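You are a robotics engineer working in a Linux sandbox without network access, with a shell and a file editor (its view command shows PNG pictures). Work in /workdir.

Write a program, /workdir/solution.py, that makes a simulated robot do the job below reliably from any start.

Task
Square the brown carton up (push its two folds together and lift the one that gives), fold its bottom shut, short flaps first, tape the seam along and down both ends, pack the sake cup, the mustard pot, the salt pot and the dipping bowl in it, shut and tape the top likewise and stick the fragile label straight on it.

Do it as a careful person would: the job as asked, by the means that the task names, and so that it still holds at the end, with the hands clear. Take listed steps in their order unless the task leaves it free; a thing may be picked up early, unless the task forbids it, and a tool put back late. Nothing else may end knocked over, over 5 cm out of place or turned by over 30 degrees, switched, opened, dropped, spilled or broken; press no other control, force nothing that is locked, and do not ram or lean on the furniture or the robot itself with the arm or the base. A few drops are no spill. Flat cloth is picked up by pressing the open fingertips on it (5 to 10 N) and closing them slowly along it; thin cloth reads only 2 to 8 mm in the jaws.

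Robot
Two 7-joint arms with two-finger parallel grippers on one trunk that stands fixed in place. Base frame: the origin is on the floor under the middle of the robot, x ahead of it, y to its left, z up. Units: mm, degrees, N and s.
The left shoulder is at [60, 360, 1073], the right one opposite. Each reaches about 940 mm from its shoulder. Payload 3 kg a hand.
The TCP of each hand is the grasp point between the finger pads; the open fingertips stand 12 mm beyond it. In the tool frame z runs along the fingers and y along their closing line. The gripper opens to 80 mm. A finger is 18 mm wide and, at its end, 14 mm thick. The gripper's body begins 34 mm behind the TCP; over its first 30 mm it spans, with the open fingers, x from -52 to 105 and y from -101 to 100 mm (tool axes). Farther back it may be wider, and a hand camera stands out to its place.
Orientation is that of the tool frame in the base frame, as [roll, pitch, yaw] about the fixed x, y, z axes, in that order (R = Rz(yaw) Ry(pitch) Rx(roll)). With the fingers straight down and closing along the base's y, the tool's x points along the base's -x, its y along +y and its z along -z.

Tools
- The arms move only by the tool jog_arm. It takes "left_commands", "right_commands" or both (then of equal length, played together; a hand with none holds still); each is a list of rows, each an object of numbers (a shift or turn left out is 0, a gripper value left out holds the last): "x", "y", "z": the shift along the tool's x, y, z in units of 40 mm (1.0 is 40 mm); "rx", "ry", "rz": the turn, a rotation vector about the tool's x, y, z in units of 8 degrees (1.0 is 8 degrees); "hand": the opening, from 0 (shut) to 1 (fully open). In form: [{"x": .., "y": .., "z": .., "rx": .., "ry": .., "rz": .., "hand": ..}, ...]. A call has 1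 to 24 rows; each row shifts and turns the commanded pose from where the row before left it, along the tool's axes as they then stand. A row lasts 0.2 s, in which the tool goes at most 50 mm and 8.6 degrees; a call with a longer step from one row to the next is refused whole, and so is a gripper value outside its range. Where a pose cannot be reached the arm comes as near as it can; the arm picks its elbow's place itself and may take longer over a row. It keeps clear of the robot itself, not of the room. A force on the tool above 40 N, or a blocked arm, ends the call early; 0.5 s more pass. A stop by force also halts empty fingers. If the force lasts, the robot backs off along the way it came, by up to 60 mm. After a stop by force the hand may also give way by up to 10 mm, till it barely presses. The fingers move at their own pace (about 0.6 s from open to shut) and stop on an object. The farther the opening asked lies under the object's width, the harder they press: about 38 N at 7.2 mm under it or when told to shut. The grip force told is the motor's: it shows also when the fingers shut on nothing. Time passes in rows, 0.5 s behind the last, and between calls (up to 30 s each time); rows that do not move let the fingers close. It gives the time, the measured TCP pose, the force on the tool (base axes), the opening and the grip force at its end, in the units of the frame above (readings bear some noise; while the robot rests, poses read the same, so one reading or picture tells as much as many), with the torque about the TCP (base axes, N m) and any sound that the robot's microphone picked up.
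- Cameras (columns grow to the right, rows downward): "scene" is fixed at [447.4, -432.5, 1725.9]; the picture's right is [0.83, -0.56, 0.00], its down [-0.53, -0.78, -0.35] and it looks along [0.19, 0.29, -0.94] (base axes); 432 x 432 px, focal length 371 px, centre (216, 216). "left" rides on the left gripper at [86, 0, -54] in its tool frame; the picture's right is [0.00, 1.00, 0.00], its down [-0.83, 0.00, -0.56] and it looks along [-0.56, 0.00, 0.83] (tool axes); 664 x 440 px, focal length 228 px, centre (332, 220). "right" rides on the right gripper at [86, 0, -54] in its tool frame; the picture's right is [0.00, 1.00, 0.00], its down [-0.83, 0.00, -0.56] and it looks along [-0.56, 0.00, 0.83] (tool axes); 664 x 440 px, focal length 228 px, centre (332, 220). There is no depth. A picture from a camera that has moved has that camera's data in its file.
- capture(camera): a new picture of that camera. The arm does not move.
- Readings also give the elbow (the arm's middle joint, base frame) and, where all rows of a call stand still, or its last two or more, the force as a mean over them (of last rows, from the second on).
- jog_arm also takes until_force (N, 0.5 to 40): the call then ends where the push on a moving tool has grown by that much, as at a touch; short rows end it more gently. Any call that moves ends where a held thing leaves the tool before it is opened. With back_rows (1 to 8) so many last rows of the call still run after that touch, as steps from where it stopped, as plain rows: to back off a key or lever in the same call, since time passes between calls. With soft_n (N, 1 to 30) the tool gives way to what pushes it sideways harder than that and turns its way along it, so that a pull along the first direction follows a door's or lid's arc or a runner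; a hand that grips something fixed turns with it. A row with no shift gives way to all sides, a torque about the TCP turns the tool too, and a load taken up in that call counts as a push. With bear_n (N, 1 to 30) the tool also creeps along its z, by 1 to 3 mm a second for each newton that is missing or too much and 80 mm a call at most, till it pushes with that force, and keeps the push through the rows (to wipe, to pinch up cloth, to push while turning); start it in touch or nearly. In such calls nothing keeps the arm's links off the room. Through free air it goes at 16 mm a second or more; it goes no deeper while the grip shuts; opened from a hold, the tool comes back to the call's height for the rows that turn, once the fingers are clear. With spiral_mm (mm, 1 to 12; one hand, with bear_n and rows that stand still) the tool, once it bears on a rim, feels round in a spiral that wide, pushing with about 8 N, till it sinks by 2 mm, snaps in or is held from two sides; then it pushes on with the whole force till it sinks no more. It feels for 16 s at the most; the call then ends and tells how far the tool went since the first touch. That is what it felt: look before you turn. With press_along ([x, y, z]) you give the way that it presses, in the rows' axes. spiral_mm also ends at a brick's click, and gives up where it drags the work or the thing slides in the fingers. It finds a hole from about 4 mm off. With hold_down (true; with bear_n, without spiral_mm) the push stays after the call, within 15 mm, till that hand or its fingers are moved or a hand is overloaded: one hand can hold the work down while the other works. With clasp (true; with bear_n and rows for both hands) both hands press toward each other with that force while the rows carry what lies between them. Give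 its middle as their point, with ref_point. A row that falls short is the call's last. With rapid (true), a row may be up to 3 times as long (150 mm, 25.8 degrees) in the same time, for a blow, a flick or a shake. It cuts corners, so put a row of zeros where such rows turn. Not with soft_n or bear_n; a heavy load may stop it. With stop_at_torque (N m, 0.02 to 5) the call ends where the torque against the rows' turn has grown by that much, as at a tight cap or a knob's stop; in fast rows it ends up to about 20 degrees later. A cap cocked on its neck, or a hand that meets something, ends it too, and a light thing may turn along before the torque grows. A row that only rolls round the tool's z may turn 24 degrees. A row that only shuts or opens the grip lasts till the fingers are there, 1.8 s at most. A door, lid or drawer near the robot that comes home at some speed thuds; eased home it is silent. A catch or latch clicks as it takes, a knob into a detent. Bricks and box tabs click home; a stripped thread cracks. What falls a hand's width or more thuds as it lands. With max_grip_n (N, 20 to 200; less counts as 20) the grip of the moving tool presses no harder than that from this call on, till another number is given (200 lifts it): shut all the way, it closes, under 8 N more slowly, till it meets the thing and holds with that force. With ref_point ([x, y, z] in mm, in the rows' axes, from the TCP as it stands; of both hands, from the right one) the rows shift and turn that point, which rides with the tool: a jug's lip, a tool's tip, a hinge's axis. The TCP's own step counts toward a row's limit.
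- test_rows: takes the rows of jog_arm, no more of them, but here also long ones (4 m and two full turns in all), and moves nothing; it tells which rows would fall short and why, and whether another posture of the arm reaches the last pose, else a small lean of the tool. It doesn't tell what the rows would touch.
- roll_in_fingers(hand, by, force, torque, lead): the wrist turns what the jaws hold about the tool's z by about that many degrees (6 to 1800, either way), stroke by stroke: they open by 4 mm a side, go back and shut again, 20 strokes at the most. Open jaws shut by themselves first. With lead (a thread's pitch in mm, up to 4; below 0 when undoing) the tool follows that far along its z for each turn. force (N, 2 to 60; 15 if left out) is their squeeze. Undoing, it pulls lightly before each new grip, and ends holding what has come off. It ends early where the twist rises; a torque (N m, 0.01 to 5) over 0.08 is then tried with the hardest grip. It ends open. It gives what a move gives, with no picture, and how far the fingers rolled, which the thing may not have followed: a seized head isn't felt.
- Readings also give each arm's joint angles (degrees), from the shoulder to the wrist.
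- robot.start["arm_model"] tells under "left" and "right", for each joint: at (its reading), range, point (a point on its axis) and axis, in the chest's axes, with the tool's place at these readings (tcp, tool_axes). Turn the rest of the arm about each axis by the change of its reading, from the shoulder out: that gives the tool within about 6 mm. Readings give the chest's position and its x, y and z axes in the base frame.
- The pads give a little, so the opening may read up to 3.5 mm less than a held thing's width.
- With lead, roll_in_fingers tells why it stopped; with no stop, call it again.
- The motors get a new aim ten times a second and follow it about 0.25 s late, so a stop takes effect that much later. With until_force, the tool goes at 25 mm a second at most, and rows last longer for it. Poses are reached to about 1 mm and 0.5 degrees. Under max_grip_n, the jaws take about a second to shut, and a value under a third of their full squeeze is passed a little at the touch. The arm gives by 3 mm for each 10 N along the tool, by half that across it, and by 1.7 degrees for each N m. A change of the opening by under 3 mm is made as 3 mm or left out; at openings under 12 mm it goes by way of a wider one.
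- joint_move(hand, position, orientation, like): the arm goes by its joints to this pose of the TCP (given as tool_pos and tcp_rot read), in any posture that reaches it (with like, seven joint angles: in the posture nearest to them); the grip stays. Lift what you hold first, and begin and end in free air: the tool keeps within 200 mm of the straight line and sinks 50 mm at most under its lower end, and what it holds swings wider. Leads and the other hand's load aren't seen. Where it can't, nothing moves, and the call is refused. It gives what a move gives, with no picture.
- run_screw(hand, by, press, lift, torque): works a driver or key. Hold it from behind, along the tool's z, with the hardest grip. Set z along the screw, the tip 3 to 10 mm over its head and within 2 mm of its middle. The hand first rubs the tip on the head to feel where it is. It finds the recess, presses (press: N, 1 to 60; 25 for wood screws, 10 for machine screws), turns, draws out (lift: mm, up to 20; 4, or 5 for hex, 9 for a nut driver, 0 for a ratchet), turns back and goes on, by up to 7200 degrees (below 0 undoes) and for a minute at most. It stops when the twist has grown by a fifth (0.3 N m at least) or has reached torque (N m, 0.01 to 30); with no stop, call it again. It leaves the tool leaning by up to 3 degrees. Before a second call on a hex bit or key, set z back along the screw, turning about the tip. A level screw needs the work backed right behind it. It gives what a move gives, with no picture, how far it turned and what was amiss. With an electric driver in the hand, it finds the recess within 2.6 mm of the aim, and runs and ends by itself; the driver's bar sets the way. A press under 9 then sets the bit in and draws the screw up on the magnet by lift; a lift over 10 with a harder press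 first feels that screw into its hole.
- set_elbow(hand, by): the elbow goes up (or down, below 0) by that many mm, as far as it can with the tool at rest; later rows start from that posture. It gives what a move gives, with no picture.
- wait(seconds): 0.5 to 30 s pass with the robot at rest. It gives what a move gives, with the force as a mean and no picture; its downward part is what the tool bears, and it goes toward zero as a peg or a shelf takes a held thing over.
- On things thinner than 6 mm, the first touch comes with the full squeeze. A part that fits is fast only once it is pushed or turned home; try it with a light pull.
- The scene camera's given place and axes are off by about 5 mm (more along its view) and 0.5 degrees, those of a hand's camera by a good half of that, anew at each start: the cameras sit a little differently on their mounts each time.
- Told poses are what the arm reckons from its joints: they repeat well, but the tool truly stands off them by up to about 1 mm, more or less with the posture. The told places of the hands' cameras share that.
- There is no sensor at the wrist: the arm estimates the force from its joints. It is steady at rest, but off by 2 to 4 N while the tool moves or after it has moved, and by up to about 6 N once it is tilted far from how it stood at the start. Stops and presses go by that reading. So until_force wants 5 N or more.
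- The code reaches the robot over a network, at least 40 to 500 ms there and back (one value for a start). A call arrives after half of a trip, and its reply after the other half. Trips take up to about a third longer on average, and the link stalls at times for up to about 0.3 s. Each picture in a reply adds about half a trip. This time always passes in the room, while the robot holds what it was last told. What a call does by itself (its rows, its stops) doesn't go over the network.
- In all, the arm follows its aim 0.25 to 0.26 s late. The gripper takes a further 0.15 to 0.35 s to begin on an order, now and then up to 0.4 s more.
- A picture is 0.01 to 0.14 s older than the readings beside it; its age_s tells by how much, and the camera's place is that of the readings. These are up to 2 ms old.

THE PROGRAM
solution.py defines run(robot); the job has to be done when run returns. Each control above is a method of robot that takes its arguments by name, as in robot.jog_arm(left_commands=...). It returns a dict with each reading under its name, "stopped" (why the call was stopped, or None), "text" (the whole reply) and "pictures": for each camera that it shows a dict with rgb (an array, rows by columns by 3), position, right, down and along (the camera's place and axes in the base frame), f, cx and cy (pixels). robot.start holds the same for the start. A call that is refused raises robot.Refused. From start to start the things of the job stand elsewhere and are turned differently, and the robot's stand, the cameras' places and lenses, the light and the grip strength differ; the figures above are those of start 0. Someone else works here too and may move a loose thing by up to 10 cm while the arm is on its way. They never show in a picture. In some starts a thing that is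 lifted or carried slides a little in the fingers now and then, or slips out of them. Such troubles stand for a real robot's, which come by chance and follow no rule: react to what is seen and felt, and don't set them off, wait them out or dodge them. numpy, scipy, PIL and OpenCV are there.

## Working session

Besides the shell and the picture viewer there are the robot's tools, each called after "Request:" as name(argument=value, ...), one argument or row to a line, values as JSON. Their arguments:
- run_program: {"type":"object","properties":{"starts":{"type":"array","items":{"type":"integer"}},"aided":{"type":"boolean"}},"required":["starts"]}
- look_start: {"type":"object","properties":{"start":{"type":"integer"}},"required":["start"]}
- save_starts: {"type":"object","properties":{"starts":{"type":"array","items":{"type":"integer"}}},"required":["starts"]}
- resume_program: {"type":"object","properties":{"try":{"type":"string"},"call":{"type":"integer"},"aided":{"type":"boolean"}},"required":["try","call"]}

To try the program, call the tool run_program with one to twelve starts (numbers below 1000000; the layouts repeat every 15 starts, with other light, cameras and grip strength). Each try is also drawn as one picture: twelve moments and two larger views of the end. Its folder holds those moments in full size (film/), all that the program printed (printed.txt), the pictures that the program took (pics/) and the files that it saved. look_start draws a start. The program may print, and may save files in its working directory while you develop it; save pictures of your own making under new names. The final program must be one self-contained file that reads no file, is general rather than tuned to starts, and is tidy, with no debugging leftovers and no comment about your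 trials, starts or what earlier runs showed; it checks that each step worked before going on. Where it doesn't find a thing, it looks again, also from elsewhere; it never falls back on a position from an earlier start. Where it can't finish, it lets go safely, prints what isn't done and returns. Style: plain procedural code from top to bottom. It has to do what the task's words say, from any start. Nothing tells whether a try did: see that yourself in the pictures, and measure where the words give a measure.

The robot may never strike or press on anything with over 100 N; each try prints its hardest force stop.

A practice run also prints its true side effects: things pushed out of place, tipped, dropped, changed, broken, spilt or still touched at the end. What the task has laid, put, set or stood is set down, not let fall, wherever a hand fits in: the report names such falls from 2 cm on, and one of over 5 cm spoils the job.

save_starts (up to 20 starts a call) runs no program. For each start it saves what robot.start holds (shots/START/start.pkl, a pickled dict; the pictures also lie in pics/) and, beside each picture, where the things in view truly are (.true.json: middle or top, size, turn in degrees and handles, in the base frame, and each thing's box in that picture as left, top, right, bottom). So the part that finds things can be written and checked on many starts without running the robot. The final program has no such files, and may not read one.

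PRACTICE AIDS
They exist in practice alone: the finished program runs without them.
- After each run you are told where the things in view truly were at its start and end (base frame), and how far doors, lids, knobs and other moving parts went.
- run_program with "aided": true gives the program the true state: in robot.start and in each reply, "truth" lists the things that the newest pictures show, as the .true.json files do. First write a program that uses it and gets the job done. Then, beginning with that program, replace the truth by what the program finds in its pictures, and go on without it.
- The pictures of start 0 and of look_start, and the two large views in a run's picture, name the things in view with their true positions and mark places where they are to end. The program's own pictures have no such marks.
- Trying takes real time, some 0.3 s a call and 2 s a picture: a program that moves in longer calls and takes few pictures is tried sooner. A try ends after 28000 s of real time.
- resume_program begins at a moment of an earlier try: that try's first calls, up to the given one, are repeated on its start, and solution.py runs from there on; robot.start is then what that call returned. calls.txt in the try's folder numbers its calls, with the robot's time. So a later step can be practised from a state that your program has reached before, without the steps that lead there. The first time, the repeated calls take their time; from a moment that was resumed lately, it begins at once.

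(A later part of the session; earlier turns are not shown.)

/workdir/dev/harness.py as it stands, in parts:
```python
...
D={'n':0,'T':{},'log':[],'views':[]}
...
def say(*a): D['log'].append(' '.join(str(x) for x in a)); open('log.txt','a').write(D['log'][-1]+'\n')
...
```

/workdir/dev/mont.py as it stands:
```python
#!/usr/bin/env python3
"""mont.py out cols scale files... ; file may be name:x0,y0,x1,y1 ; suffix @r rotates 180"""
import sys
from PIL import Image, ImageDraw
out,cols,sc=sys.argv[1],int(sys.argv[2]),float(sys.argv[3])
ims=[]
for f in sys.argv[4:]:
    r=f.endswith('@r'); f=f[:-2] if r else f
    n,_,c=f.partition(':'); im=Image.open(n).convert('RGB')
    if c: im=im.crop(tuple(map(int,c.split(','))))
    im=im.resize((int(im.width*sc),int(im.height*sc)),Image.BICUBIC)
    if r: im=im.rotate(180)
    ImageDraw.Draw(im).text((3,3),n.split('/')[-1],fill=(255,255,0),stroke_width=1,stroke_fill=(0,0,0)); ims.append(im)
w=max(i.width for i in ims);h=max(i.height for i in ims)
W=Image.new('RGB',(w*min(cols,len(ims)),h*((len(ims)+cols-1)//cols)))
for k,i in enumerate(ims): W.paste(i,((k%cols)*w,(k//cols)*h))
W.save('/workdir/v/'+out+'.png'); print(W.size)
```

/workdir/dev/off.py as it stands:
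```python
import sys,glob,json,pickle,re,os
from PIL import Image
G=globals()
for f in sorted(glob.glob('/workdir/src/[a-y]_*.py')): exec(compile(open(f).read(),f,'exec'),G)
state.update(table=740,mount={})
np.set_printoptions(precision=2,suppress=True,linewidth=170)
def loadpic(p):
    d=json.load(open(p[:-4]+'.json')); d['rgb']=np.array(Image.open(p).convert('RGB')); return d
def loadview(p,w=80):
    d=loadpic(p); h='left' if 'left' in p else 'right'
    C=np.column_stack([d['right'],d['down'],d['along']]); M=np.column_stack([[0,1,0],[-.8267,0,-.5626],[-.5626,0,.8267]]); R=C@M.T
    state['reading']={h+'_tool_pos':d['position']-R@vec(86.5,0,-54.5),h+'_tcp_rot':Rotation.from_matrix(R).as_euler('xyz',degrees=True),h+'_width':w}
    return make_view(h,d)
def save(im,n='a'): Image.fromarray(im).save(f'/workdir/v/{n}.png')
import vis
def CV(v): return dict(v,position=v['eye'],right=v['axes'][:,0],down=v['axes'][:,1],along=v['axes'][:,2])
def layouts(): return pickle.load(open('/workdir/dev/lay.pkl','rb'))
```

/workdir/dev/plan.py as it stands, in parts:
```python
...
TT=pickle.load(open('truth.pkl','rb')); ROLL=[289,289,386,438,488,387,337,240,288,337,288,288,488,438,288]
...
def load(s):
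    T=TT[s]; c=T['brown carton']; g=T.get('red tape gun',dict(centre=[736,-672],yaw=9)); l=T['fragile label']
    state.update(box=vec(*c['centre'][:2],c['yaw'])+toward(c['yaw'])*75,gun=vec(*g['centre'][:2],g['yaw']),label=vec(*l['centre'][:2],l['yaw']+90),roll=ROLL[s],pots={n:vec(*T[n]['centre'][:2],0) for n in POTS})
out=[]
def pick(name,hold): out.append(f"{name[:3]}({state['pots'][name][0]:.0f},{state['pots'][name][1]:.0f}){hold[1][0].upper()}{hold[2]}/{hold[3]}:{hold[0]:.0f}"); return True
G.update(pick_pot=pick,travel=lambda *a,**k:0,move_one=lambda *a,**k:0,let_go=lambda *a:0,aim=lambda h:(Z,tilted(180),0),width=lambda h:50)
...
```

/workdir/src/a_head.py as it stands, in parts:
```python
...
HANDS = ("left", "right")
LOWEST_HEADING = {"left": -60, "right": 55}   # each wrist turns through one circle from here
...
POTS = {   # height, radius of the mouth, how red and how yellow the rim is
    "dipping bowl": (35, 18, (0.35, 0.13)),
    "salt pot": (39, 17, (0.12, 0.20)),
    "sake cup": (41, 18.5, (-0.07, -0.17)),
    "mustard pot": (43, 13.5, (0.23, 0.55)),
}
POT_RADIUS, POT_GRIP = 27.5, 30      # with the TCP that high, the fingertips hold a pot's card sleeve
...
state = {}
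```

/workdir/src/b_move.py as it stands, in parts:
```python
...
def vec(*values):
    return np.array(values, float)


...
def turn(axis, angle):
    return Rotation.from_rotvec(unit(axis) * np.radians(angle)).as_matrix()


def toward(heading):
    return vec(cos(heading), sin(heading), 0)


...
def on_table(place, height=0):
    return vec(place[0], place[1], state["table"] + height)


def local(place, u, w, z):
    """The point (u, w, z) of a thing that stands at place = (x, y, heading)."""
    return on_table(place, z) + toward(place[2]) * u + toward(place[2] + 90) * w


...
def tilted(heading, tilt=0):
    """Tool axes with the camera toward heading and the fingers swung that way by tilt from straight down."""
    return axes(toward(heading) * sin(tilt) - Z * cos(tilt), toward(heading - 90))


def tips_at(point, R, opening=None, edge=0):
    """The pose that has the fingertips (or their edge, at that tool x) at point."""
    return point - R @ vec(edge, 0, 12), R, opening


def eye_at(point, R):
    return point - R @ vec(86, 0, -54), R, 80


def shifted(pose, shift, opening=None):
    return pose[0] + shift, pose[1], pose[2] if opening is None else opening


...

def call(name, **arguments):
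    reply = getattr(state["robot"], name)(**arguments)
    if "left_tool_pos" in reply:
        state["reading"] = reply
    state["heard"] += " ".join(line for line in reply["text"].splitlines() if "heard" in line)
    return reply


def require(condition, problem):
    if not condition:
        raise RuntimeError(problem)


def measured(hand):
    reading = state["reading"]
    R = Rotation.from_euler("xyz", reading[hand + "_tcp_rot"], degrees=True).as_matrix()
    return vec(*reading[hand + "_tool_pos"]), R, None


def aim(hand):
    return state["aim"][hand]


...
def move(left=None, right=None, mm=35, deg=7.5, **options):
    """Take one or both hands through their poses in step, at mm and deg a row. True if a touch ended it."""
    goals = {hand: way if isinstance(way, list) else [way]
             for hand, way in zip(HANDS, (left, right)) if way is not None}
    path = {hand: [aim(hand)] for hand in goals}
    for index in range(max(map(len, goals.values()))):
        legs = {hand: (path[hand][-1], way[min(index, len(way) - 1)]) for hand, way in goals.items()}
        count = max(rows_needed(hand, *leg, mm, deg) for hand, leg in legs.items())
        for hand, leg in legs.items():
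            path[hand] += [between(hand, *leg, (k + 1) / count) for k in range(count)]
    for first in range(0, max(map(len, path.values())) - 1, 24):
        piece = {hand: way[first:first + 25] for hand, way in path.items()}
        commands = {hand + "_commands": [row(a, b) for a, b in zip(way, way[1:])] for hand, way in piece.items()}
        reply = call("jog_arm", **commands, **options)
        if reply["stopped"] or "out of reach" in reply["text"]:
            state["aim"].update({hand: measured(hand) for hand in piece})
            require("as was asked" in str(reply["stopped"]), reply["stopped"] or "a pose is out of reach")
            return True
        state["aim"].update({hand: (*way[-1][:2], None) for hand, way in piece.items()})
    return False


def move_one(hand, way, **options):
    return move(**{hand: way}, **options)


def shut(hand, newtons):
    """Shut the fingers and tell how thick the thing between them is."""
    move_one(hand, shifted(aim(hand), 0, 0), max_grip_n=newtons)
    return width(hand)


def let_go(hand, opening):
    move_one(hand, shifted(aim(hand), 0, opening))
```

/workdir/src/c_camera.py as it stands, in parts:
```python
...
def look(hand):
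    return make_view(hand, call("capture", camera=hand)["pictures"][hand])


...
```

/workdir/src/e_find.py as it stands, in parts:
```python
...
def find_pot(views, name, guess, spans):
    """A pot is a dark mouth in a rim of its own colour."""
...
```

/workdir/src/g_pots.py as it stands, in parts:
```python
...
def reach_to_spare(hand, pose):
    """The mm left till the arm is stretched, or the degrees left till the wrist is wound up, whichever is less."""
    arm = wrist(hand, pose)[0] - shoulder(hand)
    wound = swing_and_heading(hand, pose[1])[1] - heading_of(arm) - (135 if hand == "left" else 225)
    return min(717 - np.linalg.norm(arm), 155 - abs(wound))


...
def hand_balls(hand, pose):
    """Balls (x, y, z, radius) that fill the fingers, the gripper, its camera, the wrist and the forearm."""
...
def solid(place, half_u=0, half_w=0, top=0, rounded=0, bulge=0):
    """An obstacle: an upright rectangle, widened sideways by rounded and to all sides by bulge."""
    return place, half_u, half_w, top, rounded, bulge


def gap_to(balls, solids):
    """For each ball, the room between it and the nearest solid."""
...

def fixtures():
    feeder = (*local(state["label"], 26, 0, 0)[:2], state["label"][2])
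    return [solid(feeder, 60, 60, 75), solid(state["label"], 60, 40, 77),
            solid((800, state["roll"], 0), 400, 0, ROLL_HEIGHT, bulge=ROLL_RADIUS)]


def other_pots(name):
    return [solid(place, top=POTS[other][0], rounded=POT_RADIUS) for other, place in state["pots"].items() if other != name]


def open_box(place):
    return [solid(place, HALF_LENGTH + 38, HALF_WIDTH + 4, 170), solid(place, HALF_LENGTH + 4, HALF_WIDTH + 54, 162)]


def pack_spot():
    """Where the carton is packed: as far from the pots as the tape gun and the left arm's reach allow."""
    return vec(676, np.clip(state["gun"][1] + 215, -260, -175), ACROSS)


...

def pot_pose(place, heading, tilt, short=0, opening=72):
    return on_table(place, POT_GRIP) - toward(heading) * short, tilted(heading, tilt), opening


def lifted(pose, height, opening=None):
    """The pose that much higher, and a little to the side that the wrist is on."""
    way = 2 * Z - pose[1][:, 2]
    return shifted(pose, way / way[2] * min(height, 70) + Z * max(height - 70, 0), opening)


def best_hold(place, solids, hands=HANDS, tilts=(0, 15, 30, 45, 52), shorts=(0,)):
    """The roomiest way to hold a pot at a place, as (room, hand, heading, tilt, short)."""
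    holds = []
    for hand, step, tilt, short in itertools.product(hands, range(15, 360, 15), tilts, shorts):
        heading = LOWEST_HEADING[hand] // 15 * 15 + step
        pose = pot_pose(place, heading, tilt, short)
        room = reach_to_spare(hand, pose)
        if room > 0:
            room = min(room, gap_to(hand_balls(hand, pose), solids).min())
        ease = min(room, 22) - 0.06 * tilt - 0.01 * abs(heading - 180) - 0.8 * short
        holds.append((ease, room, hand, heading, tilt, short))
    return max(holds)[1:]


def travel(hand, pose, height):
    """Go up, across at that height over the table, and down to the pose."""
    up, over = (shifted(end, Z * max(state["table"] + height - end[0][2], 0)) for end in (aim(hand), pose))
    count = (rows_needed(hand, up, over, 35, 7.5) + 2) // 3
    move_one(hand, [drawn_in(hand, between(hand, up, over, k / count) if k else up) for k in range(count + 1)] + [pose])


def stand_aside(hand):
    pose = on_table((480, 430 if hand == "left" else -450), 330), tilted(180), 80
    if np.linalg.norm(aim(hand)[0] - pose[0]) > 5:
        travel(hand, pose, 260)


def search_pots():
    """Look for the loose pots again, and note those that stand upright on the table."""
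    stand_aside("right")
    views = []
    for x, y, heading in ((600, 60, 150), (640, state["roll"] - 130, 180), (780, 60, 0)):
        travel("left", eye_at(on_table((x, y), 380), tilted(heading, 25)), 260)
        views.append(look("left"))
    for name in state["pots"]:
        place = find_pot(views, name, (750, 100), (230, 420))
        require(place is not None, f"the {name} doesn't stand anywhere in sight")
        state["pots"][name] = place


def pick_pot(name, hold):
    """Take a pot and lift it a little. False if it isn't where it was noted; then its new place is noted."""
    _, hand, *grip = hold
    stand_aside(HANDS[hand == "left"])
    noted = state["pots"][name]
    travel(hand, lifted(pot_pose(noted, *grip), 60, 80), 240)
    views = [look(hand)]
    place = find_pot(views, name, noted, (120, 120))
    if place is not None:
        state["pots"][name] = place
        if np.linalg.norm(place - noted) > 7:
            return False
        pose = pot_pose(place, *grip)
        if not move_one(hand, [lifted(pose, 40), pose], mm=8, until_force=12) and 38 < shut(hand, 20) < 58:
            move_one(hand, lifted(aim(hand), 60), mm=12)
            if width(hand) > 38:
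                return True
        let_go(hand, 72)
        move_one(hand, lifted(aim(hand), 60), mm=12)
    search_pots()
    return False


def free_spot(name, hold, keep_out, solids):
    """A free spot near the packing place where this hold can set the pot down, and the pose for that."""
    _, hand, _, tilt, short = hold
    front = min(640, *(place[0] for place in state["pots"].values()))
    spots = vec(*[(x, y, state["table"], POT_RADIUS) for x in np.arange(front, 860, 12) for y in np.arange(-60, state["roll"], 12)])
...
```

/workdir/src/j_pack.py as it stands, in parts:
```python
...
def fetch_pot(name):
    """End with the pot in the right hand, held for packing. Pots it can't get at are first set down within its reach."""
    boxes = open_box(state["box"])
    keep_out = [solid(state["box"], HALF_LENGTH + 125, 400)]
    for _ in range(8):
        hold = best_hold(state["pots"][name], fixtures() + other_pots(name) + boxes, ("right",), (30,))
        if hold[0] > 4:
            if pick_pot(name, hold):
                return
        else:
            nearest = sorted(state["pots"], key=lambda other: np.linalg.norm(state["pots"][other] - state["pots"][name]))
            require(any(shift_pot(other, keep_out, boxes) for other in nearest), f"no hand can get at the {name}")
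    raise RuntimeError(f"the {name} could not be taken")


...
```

```bash
cd /workdir/dev; cat > t.py <<'E'
from plan import *
print(TT[4]['label feeder'])
for s,n in ((4,'dipping bowl'),(6,'dipping bowl'),(7,'dipping bowl'),(7,'mustard pot'),(10,'salt pot'),(12,'mustard pot'),(12,'salt pot'),(1,'mustard pot'),(1,'dipping bowl'),(6,'mustard pot')):
    load(s); p=state['pots'][n]; F=fixtures(); line=f"{s} {n[:3]} {p[:2]} roll{state['roll']-p[1]:.0f}: "
    for short,roll in ((0,0),(10,0),(0,12),(10,12)):
        best=[]
        for hand,h,t,r in itertools.product(HANDS,range(0,360,5),range(-30,66,8),{-roll,roll}):
            pose=pot_pose(p,h,t,short*np.sign(t),66); pose=(pose[0],pose[1]@turn(X,r),66)
            room=reach_to_spare(hand,pose)
            if room>0:
                B=hand_balls(hand,pose); best.append((round(min(gap_to(B,F).min(),(B[:,2]-B[:,3]).min()-735)),hand[0],h,t,r))
        line+=f" {max(best)}"
    print(line)
E
python3 t.py
```

```text
{'name': 'label feeder', 'centre': [886.0, 280.0, 777.0], 'size': [120.0, 118.0, 75.0], 'yaw': -90.0, 'tilt': 0, 'foot_top_z': [740.0, 815.0]}
4 dip [798. 399.] roll89:  (-4, 'l', 255, -22, 0) (-4, 'l', 255, -14, 0) (1, 'l', 260, -22, 12) (2, 'l', 260, -22, 12)
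6 dip [788. 239.] roll98:  (-3, 'l', 275, -14, 0) (-2, 'l', 45, 58, 0) (3, 'l', 275, -14, 12) (3, 'l', 275, -6, 12)
7 dip [777. 128.] roll112:  (-6, 'l', 270, 2, 0) (-5, 'r', 35, 58, 0) (2, 'l', 270, -6, 12) (-3, 'r', 25, 58, 12)
7 mus [596. 170.] roll70:  (-2, 'l', 90, 58, 0) (8, 'l', 90, 58, 0) (-3, 'l', 100, 58, -12) (7, 'l', 100, 58, -12)
10 sal [767. 193.] roll95:  (9, 'l', 270, -22, 0) (9, 'l', 270, -14, 0) (10, 'l', 270, -30, 12) (11, 'l', 270, -22, 12)
12 mus [748. 405.] roll83:  (-2, 'l', 285, -22, 0) (-2, 'l', 285, -14, 0) (0, 'l', 285, -22, 12) (2, 'l', 290, -14, 12)
12 sal [661. 399.] roll89:  (17, 'l', 90, 58, 0) (22, 'l', 95, 50, 0) (16, 'l', 100, 58, -12) (17, 'l', 110, 50, -12)
1 mus [776. 181.] roll108:  (4, 'l', 50, 58, 0) (9, 'r', 50, 58, 0) (7, 'l', 60, 58, -12) (11, 'r', 60, 58, -12)
1 dip [888. -37.] roll326:  (22, 'r', 40, 50, 0) (22, 'r', 40, 50, 0) (17, 'r', 45, 50, -12) (17, 'r', 45, 50, -12)
6 mus [887. -34.] roll371:  (22, 'r', 40, 50, 0) (22, 'r', 355, 50, 0) (17, 'r', 355, 50, 12) (17, 'r', 355, 50, 12)
```

```bash
cd /workdir/dev; sed -i 's/for short,roll in ((0,0),(10,0),(0,12),(10,12)):/for short,roll,up in ((0,0,4),(6,0,4),(0,0,7),(6,0,7)):/; s/pose=(pose\[0\],pose/pose=(pose[0]+Z*(POTS[n][0]+up-30),pose/' t.py; python3 t.py
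cat > x1.py <<'E'
def x_roll():
    stand_aside('right')
    for x,dy,z0,z1 in ((720,0,150,118),(638,0,150,100)):
        travel('left',tips_at(on_table((x,state['roll']+dy),z0),tilted(180),0),220)
        t=move(left=shifted(aim('left'),Z*(z1-z0)),mm=2,until_force=6); say('roll',x,t,measured('left')[0]-Z*12); look('left')
def x_high():
    n='dipping bowl'; p=state['pots'][n]; pose=shifted(pot_pose(p,265,-22,0,60),Z*11)
    travel('left',lifted(pose,60),220); look('left')
    say(move(left=pose,mm=5,until_force=8)); say('w',shut('left',20)); look('left')
    move(left=lifted(pose,10),mm=5); look('left'); move(left=lifted(pose,30),mm=5); move(left=pose,mm=5); let_go('left',60); move(left=lifted(pose,70),mm=10)
def x_label():
    L=state['label']; h=L[2]
    travel('left',eye_at(local(L,-190,-60,170),tilted(h+20,75)),220); look('left')
    R=tilted(h+90)
    R=turn(toward(h+90),-50)@R
    g=local(L,-57+14,0,75)
    travel('left',tips_at(g-toward(h)*30+Z*10,R,36),180); look('left')
    say(move(left=[tips_at(g-toward(h)*25,R,36),tips_at(g,R,36)],mm=4,until_force=7)); look('left')
    move(right=eye_at(local(L,-200,-230,260),tilted(h+50,55))); look('right')
    say('w',shut('left',20)); look('left'); look('right')
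    for k in range(1,6):
        move(left=tips_at(g-toward(h)*14*k+Z*14*k,R),mm=4); look('right'); say(D['T']['fragile label'])
    look('left')
E
./build add=x1.py only=survey,x_roll,x_high
```

```text
{'name': 'label feeder', 'centre': [886.0, 280.0, 777.0], 'size': [120.0, 118.0, 75.0], 'yaw': -90.0, 'tilt': 0, 'foot_top_z': [740.0, 815.0]}
4 dip [798. 399.] roll89:  (0, 'l', 105, 34, 0) (0, 'l', 250, -14, 0) (0, 'l', 105, 34, 0) (1, 'l', 250, -14, 0)
6 dip [788. 239.] roll98:  (1, 'l', 275, -14, 0) (1, 'l', 275, -6, 0) (2, 'l', 270, -14, 0) (2, 'l', 275, -6, 0)
7 dip [777. 128.] roll112:  (-1, 'l', 270, 2, 0) (-3, 'l', 270, -6, 0) (0, 'l', 270, 2, 0) (0, 'l', 270, -6, 0)
7 mus [596. 170.] roll70:  (-1, 'r', 270, -30, 0) (5, 'r', 270, -30, 0) (-1, 'r', 270, -30, 0) (5, 'r', 270, -30, 0)
10 sal [767. 193.] roll95:  (14, 'l', 265, -22, 0) (13, 'l', 270, -22, 0) (15, 'l', 270, -22, 0) (15, 'l', 270, -22, 0)
12 mus [748. 405.] roll83:  (4, 'l', 280, -22, 0) (1, 'l', 285, -14, 0) (6, 'l', 280, -22, 0) (4, 'l', 280, -22, 0)
12 sal [661. 399.] roll89:  (18, 'l', 270, -30, 0) (23, 'l', 270, -30, 0) (18, 'l', 270, -30, 0) (24, 'l', 270, -30, 0)
1 mus [776. 181.] roll108:  (8, 'l', 270, -6, 0) (7, 'r', 50, 58, 0) (9, 'l', 270, -6, 0) (8, 'l', 270, -6, 0)
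1 dip [888. -37.] roll326:  (31, 'r', 40, 50, 0) (31, 'r', 40, 50, 0) (34, 'r', 40, 50, 0) (34, 'r', 40, 50, 0)
6 mus [887. -34.] roll371:  (39, 'r', 40, 50, 0) (39, 'r', 40, 50, 0) (42, 'r', 40, 50, 0) (42, 'r', 40, 50, 0)
built 1192
```

Request:
run_program(
  starts=[4],
  aided=true,
)

```text
start 4: the program ran to its end; ended at 62 s after 32 calls; force stops 0; side effects: none; picture: runs/047_start4/film.png
truly, at the start (base frame, mm): brown carton middle [740.0, 25.0, 742.0], turned -90.0 degrees; sake cup middle [583.0, 235.0, 760.0], turned -5.0 degrees; brown carton inside top [695.0, 25.0, 818.0], turned -90.0 degrees; mustard pot middle [771.0, 281.0, 761.0], turned 44.0 degrees; salt pot middle [793.0, 163.0, 759.0], turned -165.0 degrees; dipping bowl middle [798.0, 399.0, 757.0], turned 105.0 degrees; fragile label middle [860.0, 280.0, 815.0], turned -90.0 degrees; brown carton back bottom flap middle [651.0, -125.0, 751.0], turned to 0.0 degrees (shut 90.0, open 0.0); brown carton back wall middle [740.0, -125.0, 751.0], turned to 178.0 degrees (shut 90.0, open 0.0); brown carton back top flap middle [829.0, -125.0, 751.0], turned to 0.0 degrees (shut 90.0, open 0.0); brown carton front bottom flap middle [651.0, 25.0, 742.0], turned to 0.0 degrees (shut 90.0, open 0.0); brown carton left bottom flap middle [655.0, 55.0, 748.0], turned to 0.0 degrees (shut 90.0, open 0.0); brown carton left wall middle [740.0, 55.0, 748.0], turned to 2.0 degrees (shut 90.0, open 0.0); red tape gun middle [774.0, -391.0, 769.0], turned 10.0 degrees; brown carton front top flap middle [829.0, 25.0, 742.0], turned to 0.0 degrees (shut 90.0, open 0.0); brown carton left top flap middle [825.0, 55.0, 748.0], turned to 0.0 degrees (shut 90.0, open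 0.0)
truly, at the end (base frame, mm): sake cup middle [583.0, 235.0, 760.0], turned -5.0 degrees; brown carton inside top [695.0, 25.0, 818.0], turned -90.0 degrees; mustard pot middle [771.0, 281.0, 761.0], turned 44.0 degrees; salt pot middle [793.0, 163.0, 759.0], turned -165.0 degrees; dipping bowl middle [796.0, 398.0, 757.0], turned 104.0 degrees; fragile label middle [860.0, 280.0, 815.0], turned -90.0 degrees; label feeder middle [886.0, 280.0, 777.0], turned -90.0 degrees; brown carton left top flap middle [825.0, 55.0, 748.0], turned to 0.0 degrees (shut 90.0, open 0.0); brown carton left wall middle [740.0, 55.0, 748.0], turned to 2.0 degrees (shut 90.0, open 0.0); brown carton left bottom flap middle [655.0, 55.0, 748.0], turned to 0.0 degrees (shut 90.0, open 0.0); brown carton front top flap middle [829.0, 25.0, 742.0], turned to 0.0 degrees (shut 90.0, open 0.0); string crock middle [1170.0, 300.0, 814.0], turned -90.0 degrees; brown carton front bottom flap middle [651.0, 25.0, 742.0], turned to 0.0 degrees (shut 90.0, open 0.0); red tape gun middle [774.0, -391.0, 769.0], turned 10.0 degrees
truly, parts that move: brown carton back bottom flap turns from 90 (shut) to 0 (open) degrees: 0 at the start, 0 to 0 on the way, 0 at the end; brown carton back wall turns from 90 (shut) to 0 (open) degrees: 178 at the start, 178 to 178 on the way, 178 at the end; brown carton back top flap turns from 90 (shut) to 0 (open) degrees: 0 at the start, 0 to 0 on the way, 0 at the end; brown carton front bottom flap turns from 90 (shut) to 0 (open) degrees: 0 at the start, 0 to 0 on the way, 0 at the end; brown carton left bottom flap turns from 90 (shut) to 0 (open) degrees: 0 at the start, 0 to 0 on the way, 0 at the end; brown carton left wall turns from 90 (shut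) to 0 (open) degrees: 2 at the start, 2 to 2 on the way, 2 at the end; brown carton front top flap turns from 90 (shut) to 0 (open) degrees: 0 at the start, 0 to 0 on the way, 0 at the end; brown carton left top flap turns from 90 (shut) to 0 (open) degrees: 0 at the start, 0 to 0 on the way, 0 at the end
OK to x_high 32
```

```bash
cd /workdir; dev/lg 047 x_roll | sed 's/C\[[^ ]* //'
```

```text
runs/047_start4
== x_roll 13
14 stand_aside:3 R[2,0,0]w80  lw=2
15 x_roll:3 L[-2,0,1]w0  C[740,25,742]/-90/0
16 x_roll:4 L[0,-1,1]w0 TOUCH12 C[740,25,742]/-90/0
roll 720 True [719.5 485.3 872.9]
18 x_roll:3 L[-1,1,1]w0  C[740,25,742]/-90/0
19 x_roll:4 L[-1,0,0]w0  C[740,25,742]/-90/0
20 x_roll:4 L[-1,0,1]w0  C[740,25,742]/-90/0
roll 638 False [638.  485.2 840.7]
== x_high 21
22 x_high:2 L[-3,-1,2]w60  lw=2 croc[1170,300,814]/-90
24 x_high:3 L[-3,-2,0]w60  lw=2
False
25 x_high:3 L[-2,0,0]w45  lw=2 bowl[796,399,757]
w 45.2
27 x_high:4 L[-3,0,-2]w60  lw=2 bowl[796,398,757]
29 x_high:4 L[-1,0,-1]w60  lw=2
30 x_high:4 L[-2,-2,1]w60  lw=2
31 x_high:4 L[-2,-2,0]w60  lw=2
32 x_high:4 L[-1,-1,-1]w60  lw=2
```

```bash
cd /workdir; python3 - <<'E'
p='src/g_pots.py'; s=open(p).read()
s=s.replace('''    return [solid(feeder, 60, 60, 75), solid(state["label"], 60, 40, 77),''','''    return [solid(feeder, 999, 999, -8), solid(feeder, 60, 60, 75), solid(state["label"], 58, 39, 76),''')
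s=s.replace('''def fixtures():
''','''def fixtures():
    """The table, the feeder, its label and the paper roll."""
''')
a=s.index('def pot_pose'); b=s.index('def lifted')
s=s[:a]+'''def pot_pose(place, heading, tilt, short, height, opening=70):
    """A hold of the pot at place, with the TCP at that height and that much short of the pot's axis."""
    return on_table(place, height) - toward(heading) * short * np.sign(tilt), tilted(heading, tilt), opening


'''+s[b:]
a=s.index('def best_hold'); b=s.index('def travel')
s=s[:a]+'''def best_hold(place, solids, hands=HANDS, tilts=(0, 15, 30, 45, 52), shorts=(0,), height=POT_GRIP, step=15):
    """The roomiest way to hold a pot at a place, as (room, hand, heading, tilt, short, height)."""
    holds = []
    for hand, part, tilt, short in itertools.product(hands, range(15, 360, step), tilts, shorts):
        heading = LOWEST_HEADING[hand] // 15 * 15 + part
        pose = pot_pose(place, heading, tilt, short, height)
        room = reach_to_spare(hand, pose)
        room = min(room, gap_to(hand_balls(hand, pose), solids).min()) if room > 0 else -99
        ease = min(room, 22) + min(room, 5) - 0.06 * abs(tilt) - 0.01 * abs(heading - 180) - 0.8 * short
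        holds.append((ease, room, hand, heading, tilt, short, height))
    return max(holds)[1:]


'''+s[b:]
a=s.index('def search_pots')
s=s[:a]+'''def search_pots():
    """Look for the loose pots again and note where they stand."""
    stand_aside("right")
    views = []
    for x, y, heading in ((600, 60, 150), (640, state["roll"] - 130, 180), (780, 60, 0)):
        travel("left", eye_at(on_table((x, y), 380), tilted(heading, 25)), 260)
        views.append(look("left"))
    for name in state["pots"]:
        place = find_pot(views, name, (750, 100), (230, 420))
        require(place is not None, f"the {name} doesn't stand anywhere in sight")
        state["pots"][name] = place


def leave_pot(hand):
    let_go(hand, 70)
    move_one(hand, lifted(aim(hand), 60), mm=12)


def pick_pot(name, hold):
    """Take a pot and lift it a little. False if it isn't where it was noted; then its new place is noted."""
    _, hand, *grip = hold
    stand_aside(HANDS[hand == "left"])
    noted = state["pots"][name]
    travel(hand, lifted(pot_pose(noted, *grip), 60, 80), 240)
    place = find_pot([look(hand)], name, noted, (120, 120))
    if place is not None:
        state["pots"][name] = place
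        if np.linalg.norm(place - noted) > 7:
            return False
        pose = pot_pose(place, *grip)
        move_one(hand, [lifted(pose, 40), pose], mm=8, until_force=12)
        if np.linalg.norm(aim(hand)[0] - pose[0]) < 4 and 30 < shut(hand, 25) < 58:
            move_one(hand, lifted(aim(hand), 60), mm=12)
            return True
    leave_pot(hand)
    search_pots()
    return False


def free_spot(name, hold, keep_out, solids):
    """A free spot near the packing place where this hold can set the pot down, and the pose for that."""
    _, hand, _, tilt, short, height = hold
    front = min(640, *(place[0] for place in state["pots"].values()))
    spots = vec(*[(x, y, state["table"] + 30, POT_RADIUS) for x in np.arange(front, 860, 12) for y in np.arange(-60, state["roll"], 12)])
    room = np.minimum(gap_to(spots, fixtures()[1:] + other_pots(name)), gap_to(spots - (0, 0, 30, 0), keep_out) + 20)
    wish = np.minimum(room, 50) - 0.12 * np.linalg.norm(spots[:, :2] - (640, pack_spot()[1] + 290), axis=1)
    spots = [spots[k] for k in np.argsort(-wish) if room[k] > 20]
    for spot in spots[:150]:
        room, _, *grip = best_hold(spot, solids, (hand,), (tilt,), (short,), height)
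        if room > 6 and best_hold(spot, fixtures() + other_pots(name) + open_box(pack_spot()), tilts=(0, 30, 45))[0] > 6:
            return vec(*spot[:2], 0), pot_pose(spot, *grip, None)
    return None, None


def shift_pot(names, keep_out, boxes):
    """Carry the first of these pots that a hand has room for to a free spot. Where it is tight, pinch it by its rim."""
    for tight, name in itertools.product((False, True), names):
        solids = fixtures() + other_pots(name) + boxes
        way = dict(tilts=(-30, -22, -14, -6, 2), shorts=(0, 6), height=POTS[name][0] + 5, step=5) if tight else dict(shorts=(0, 8))
        for hold in sorted((best_hold(state["pots"][name], solids, (hand,), **way) for hand in HANDS), reverse=True):
            spot, pose = free_spot(name, hold, keep_out, solids) if hold[0] > (-3 if tight else 3) else (None, None)
            if spot is None:
                continue
            if pick_pot(name, hold):
                travel(hold[1], lifted(pose, 60), 240 if boxes else 150)
                move_one(hold[1], lifted(pose, 18), mm=12)
                move_one(hold[1], lifted(pose, -1), mm=3, until_force=7)
                leave_pot(hold[1])
                state["pots"][name] = spot
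            return True
    return False


def free_pots(names, keep_out, boxes):
    """Shift one of these pots, or else a neighbour that hems it in."""
    def distance(other):
        return min(np.linalg.norm(state["pots"][other] - state["pots"][name]) for name in names)

    neighbours = [[other] for other in sorted(state["pots"], key=distance) if other not in names]
    require(any(shift_pot(group, keep_out, boxes) for group in [names] + neighbours), f"no hand can get at the {names[0]}")


def recover_pot(slip):
    leave_pot(slip.args[0])
    search_pots()


def clear_pots(keep_out):
    """Move those pots that stand where the carton needs room, or that it would shut off."""
    def in_the_way(name):
        place = state["pots"][name]
        return (gap_to(vec((*on_table(place), POT_RADIUS)), keep_out)[0] < 0
                or best_hold(place, fixtures() + open_box(pack_spot()))[0] < 4)

    for _ in range(14):
        names = [name for name in POTS if in_the_way(name)]
        if not names:
            return
        try:
            free_pots(names, keep_out, [])
        except Slip as slip:
            recover_pot(slip)
    raise RuntimeError("the pots could not be moved out of the carton's way")


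'''
open(p,'w').write(s)
p='src/j_pack.py'; s=open(p).read()
s=s.replace('''            nearest = sorted(state["pots"], key=lambda other: np.linalg.norm(state["pots"][other] - state["pots"][name]))
            require(any(shift_pot(other, keep_out, boxes) for other in nearest), f"no hand can get at the {name}")
''','''            free_pots([name], keep_out, boxes)
''')
open(p,'w').write(s)
p='src/b_move.py'; s=open(p).read()
s=s.replace('''def call(name''','''class Slip(RuntimeError):
    """What the named hand held has left its fingers."""


def call(name''')
s=s.replace('''            require("as was asked"''','''            if "left the tool" in str(reply["stopped"]):
                raise Slip(next(hand for hand in piece if hand + " hand" in reply["stopped"]))
            require("as was asked"''')
open(p,'w').write(s)
p='dev/plan.py'; s=open(p).read()
s=s.replace("{hold[2]}/{hold[3]}:","{hold[2]}/{hold[3]}{'^' if hold[5]>30 else ''}{'s' if hold[4] else ''}:")
open(p,'w').write(s)
E
cd dev; python3 plan.py; ./build add=x1.py from=047:end only=x_label
```

```text
0 drag101 dip(639,-90)R180/0:24 sal(787,-99)L-15/45:25 | dip(639,12)R360/30:24* mus(655,155)R120/30:13* sal(759,-12)R105/0:7 sal(640,144)R120/30:14* sak(710,59)R330/30:24* 2s
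1 drag0 dip(888,-37)R375/45s:10 sal(687,32)R180/0:24 mus(776,181)L265/-6^:6 | dip(655,144)R120/30:7* mus(763,144)R390/30:6* sal(703,60)R315/30:21* sak(595,59)R180/30:25* 3s
2 drag0 dip(766,90)R360/30:25 sal(733,301)L75/45s:8 | dip(660,120)R360/30:21* mus(576,194)R135/30:25* sal(768,132)R390/30:14* sak(866,35)L0/52:21 sak(640,48)R150/30:25* 2s
3 drag0 | dip(762,151)R390/30:8* mus(667,344)L255/-22^:8 mus(640,24)R150/30:25* sal(657,258)R390/30:14* sak(661,130)R315/30:22* 1s
4 drag0 sal(793,163)L75/30:25 dip(798,399)L250/-14^s:0 | dip(691,216)R390/30:9* mus(771,281)L0/30:13 mus(643,120)R315/30:25* sal(667,300)L180/0:24 sal(643,120)R315/30:25* sak(583,235)R345/30:25* 3s
5 drag0 sal(779,75)L180/0:24 sak(624,100)R165/0:23 | dip(614,308)L260/-22^:-2 dip(734,60)R315/30:16* mus(709,166)R360/30:11* sal(614,204)R360/30:19* sak(638,108)R135/30:25* 2s
6 drag26 sal(788,3)R360/15:24 mus(887,-34)R375/45s:10 dip(788,239)L275/-14^:2 | dip(640,180)R390/30:17* mus(784,60)R375/30:25* sal(664,72)R135/30:25* sak(798,165)L15/30s:19 sak(640,36)R150/30:25* 3s
7 drag52 sal(910,-175)R360/45:20 sak(678,-4)R180/0:24 dip(777,128)L270/2^:-0 mus(596,170)R265/-22^s:-0 | dip(668,120)R120/30:4* mus(764,-12)R345/30:5* sal(596,60)R270/30:25* sak(704,36)R300/30:25* 5s
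8 drag57 sak(710,-36)R180/0:24 | dip(596,74)R135/30:22* mus(730,153)L240/0:13 mus(744,132)R390/30:16* sal(636,178)L105/45:25 sal(636,120)R390/30:21* sak(704,36)R300/30:25* 2s
9 drag35 sak(662,43)R180/0:24 | dip(790,51)R360/30:24* mus(629,248)L90/45:12 mus(737,36)R375/30:19* sal(759,186)L45/45:23 sal(736,36)R375/30:19* sak(641,84)R135/30:25* 1s
10 drag42 mus(783,21)L-15/15:18 sak(721,102)L180/0:22 sal(767,193)L255/-14^s:10 | dip(639,199)L105/45:6 dip(723,0)R300/30:11* mus(639,72)R330/30:25* sal(723,168)L255/0:9 sal(640,36)R315/30:25* sak(747,84)R345/30:25* 5s
11 drag66 mus(824,-88)R360/15:12 | dip(711,185)L75/45:4 dip(640,168)R120/30:9* mus(760,96)R360/30:18* sal(781,-2)R330/30:21* sak(650,71)R135/30:25* 1s
12 drag0 sak(728,129)R360/30:25 mus(748,405)L280/-22^:5 | dip(656,264)R390/30:11* mus(640,156)R330/30:25* sal(661,399)L90/52:17 sal(640,84)R330/30:25* sak(724,180)R390/30:19* 2s
13 drag0 | dip(649,121)R330/30:22* mus(718,243)L180/0:24 mus(637,36)R150/30:25* sal(894,91)L0/52:15 sal(637,36)R150/30:25* sak(625,235)R360/30:25* 1s
14 drag83 sak(676,-17)R180/0:23 mus(789,-9)R360/15:24 | dip(722,70)R345/30:13* mus(640,144)R120/30:16* sal(754,163)L45/52:16 sal(676,132)R390/30:17* sak(640,24)R165/30:24* 2s
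resume 047_start4 call 32
built 1216
```

Request:
resume_program(
  try="047_start4",
  call=32,
  aided=true,
)

```text
start 4: the program ran to its end; ended at 100 s after 24 calls; force stops 0; side effects: pk label is still touched; picture: runs/048_start4/film.png
truly, at the start (base frame, mm): brown carton middle [740.0, 25.0, 742.0], turned -90.0 degrees; sake cup middle [583.0, 235.0, 760.0], turned -5.0 degrees; brown carton inside top [695.0, 25.0, 818.0], turned -90.0 degrees; mustard pot middle [771.0, 281.0, 761.0], turned 44.0 degrees; salt pot middle [793.0, 163.0, 759.0], turned -165.0 degrees; dipping bowl middle [798.0, 399.0, 757.0], turned 105.0 degrees; fragile label middle [860.0, 280.0, 815.0], turned -90.0 degrees; brown carton back bottom flap middle [651.0, -125.0, 751.0], turned to 0.0 degrees (shut 90.0, open 0.0); brown carton back wall middle [740.0, -125.0, 751.0], turned to 178.0 degrees (shut 90.0, open 0.0); brown carton back top flap middle [829.0, -125.0, 751.0], turned to 0.0 degrees (shut 90.0, open 0.0); brown carton front bottom flap middle [651.0, 25.0, 742.0], turned to 0.0 degrees (shut 90.0, open 0.0); brown carton left bottom flap middle [655.0, 55.0, 748.0], turned to 0.0 degrees (shut 90.0, open 0.0); brown carton left wall middle [740.0, 55.0, 748.0], turned to 2.0 degrees (shut 90.0, open 0.0); red tape gun middle [774.0, -391.0, 769.0], turned 10.0 degrees; brown carton front top flap middle [829.0, 25.0, 742.0], turned to 0.0 degrees (shut 90.0, open 0.0); brown carton left top flap middle [825.0, 55.0, 748.0], turned to 0.0 degrees (shut 90.0, open 0.0)
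truly, at the end (base frame, mm): brown carton middle [740.0, 25.0, 742.0], turned -90.0 degrees; sake cup middle [583.0, 235.0, 760.0], turned -5.0 degrees; brown carton inside top [695.0, 25.0, 818.0], turned -90.0 degrees; mustard pot middle [708.0, 343.0, 761.0], turned 49.0 degrees; salt pot middle [793.0, 163.0, 759.0], turned -165.0 degrees; dipping bowl middle [796.0, 398.0, 757.0], turned 104.0 degrees; fragile label middle [777.0, 280.0, 848.0], turned -91.0 degrees; brown carton left bottom flap middle [655.0, 55.0, 748.0], turned to 0.0 degrees (shut 90.0, open 0.0); brown carton front bottom flap middle [651.0, 25.0, 742.0], turned to 0.0 degrees (shut 90.0, open 0.0); brown carton left wall middle [740.0, 55.0, 748.0], turned to 2.0 degrees (shut 90.0, open 0.0); label feeder middle [886.0, 280.0, 777.0], turned -90.0 degrees; brown carton back bottom flap middle [651.0, -125.0, 751.0], turned to 0.0 degrees (shut 90.0, open 0.0); brown carton left top flap middle [825.0, 55.0, 748.0], turned to 0.0 degrees (shut 90.0, open 0.0); brown carton front top flap middle [829.0, 25.0, 742.0], turned to 0.0 degrees (shut 90.0, open 0.0); brown carton back wall middle [740.0, -125.0, 751.0], turned to 178.0 degrees (shut 90.0, open 0.0); brown carton back top flap middle [829.0, -125.0, 751.0], turned to 0.0 degrees (shut 90.0, open 0.0)
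truly, parts that move: brown carton back bottom flap turns from 90 (shut) to 0 (open) degrees: 0 at the start, 0 to 0 on the way, 0 at the end; brown carton back wall turns from 90 (shut) to 0 (open) degrees: 178 at the start, 178 to 178 on the way, 178 at the end; brown carton back top flap turns from 90 (shut) to 0 (open) degrees: 0 at the start, 0 to 0 on the way, 0 at the end; brown carton front bottom flap turns from 90 (shut) to 0 (open) degrees: 0 at the start, 0 to 0 on the way, 0 at the end; brown carton left bottom flap turns from 90 (shut) to 0 (open) degrees: 0 at the start, 0 to 0 on the way, 0 at the end; brown carton left wall turns from 90 (shut) to 0 (open) degrees: 2 at the start, 2 to 2 on the way, 2 at the end; brown carton front top flap turns from 90 (shut) to 0 (open) degrees: 0 at the start, 0 to 0 on the way, 0 at the end; brown carton left top flap turns from 90 (shut) to 0 (open) degrees: 0 at the start, 0 to 0 on the way, 0 at the end
OK to x_label 56
```

```bash
cd /workdir; W=250 dev/lg 048 | sed 's/C\[[^ ]* //'; cd runs/048_start4/pics; ls *.png; python3 /workdir/dev/mont.py a 3 0.75 $(ls *.png | head -12)
```

```text
runs/048_start4
== x_label 32
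33 x_label:2 L[-2,0,0]w80  lw=2 bowl[796,398,757] labe[860,280,815]/-90 feed[886,280,777]/-90 must[771,281,761] gun[774,-391,769]/10 cup[583,235,760] salt[793,163,759]
34 x_label:2 L[-3,-2,1]w80  lw=2 must[730,321,761]
36 x_label:6 L[-2,0,-1]w36  lw=2 must[708,343,761] croc[1170,300,814]/-90
38 x_label:7 L[-1,1,0]w36  lw=2 leaf[1069,-50,873]/-90
False
40 x_label:8 R[4,2,0]w80  lw=2
41 x_label:8 R[1,2,-1]w80  lw=2
42 x_label:8 cap right lw=2
43 x_label:9 L[-2,1,8]w5  lw=2 labe[861,280,821]/-90
w 4.8
45 x_label:9 cap right lw=2
46 x_label:11 L[-2,0,0]w0  lw=2 labe[836,280,836]/-90t44
47 x_label:11 cap right lw=2 labe[836,280,836]/-90t43
{'name': 'fragile label', 'centre': [836.0, 280.0, 836.0], 'size': [76.0, 114.0, 0.0], 'yaw': -90.0, 'tilt': 43, 'foot_top_z': [811.0, 862.0]}
48 x_label:11 L[0,0,-1]w0  lw=2 labe[832,280,832]/-90t14
49 x_label:11 cap right lw=2
{'name': 'fragile label', 'centre': [832.0, 280.0, 832.0], 'size': [76.0, 114.0, 0.0], 'yaw': -90.0, 'tilt': 14, 'foot_top_z': [815.0, 849.0]}
50 x_label:11 L[-1,0,-1]w0  lw=2 labe[816,279,838]/-90t23
51 x_label:11 cap right lw=2 labe[816,279,839]/-90t23
{'name': 'fragile label', 'centre': [816.0, 279.0, 839.0], 'size': [76.0, 114.0, 0.0], 'yaw': -90.0, 'tilt': 23, 'foot_top_z': [815.0, 862.0]}
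52 x_label:11 L[1,-2,-2]w0  lw=2 labe[800,280,845]/-91t32
53 x_label:11 cap right lw=2
{'name': 'fragile label', 'centre': [800.0, 280.0, 845.0], 'size': [76.0, 114.0, 0.0], 'yaw': -90.0, 'tilt': 32, 'foot_top_z': [815.0, 876.0]}
54 x_label:11 L[-2,0,-2]w0  lw=2 labe[773,280,845]/-91t55
55 x_label:11 cap right lw=2 labe[775,280,846]/-91t52
{'name': 'fragile label', 'centre': [775.0, 280.0, 846.0], 'size': [76.0, 114.0, 0.0], 'yaw': -91.0, 'tilt': 52, 'foot_top_z': [803.0, 889.0]}
046_left.png
049_left.png
051_left.png
055_right.png
057_left.png
058_right.png
061_right.png
063_right.png
066_right.png
068_right.png
070_right.png
071_left.png
(1494, 1320)
```

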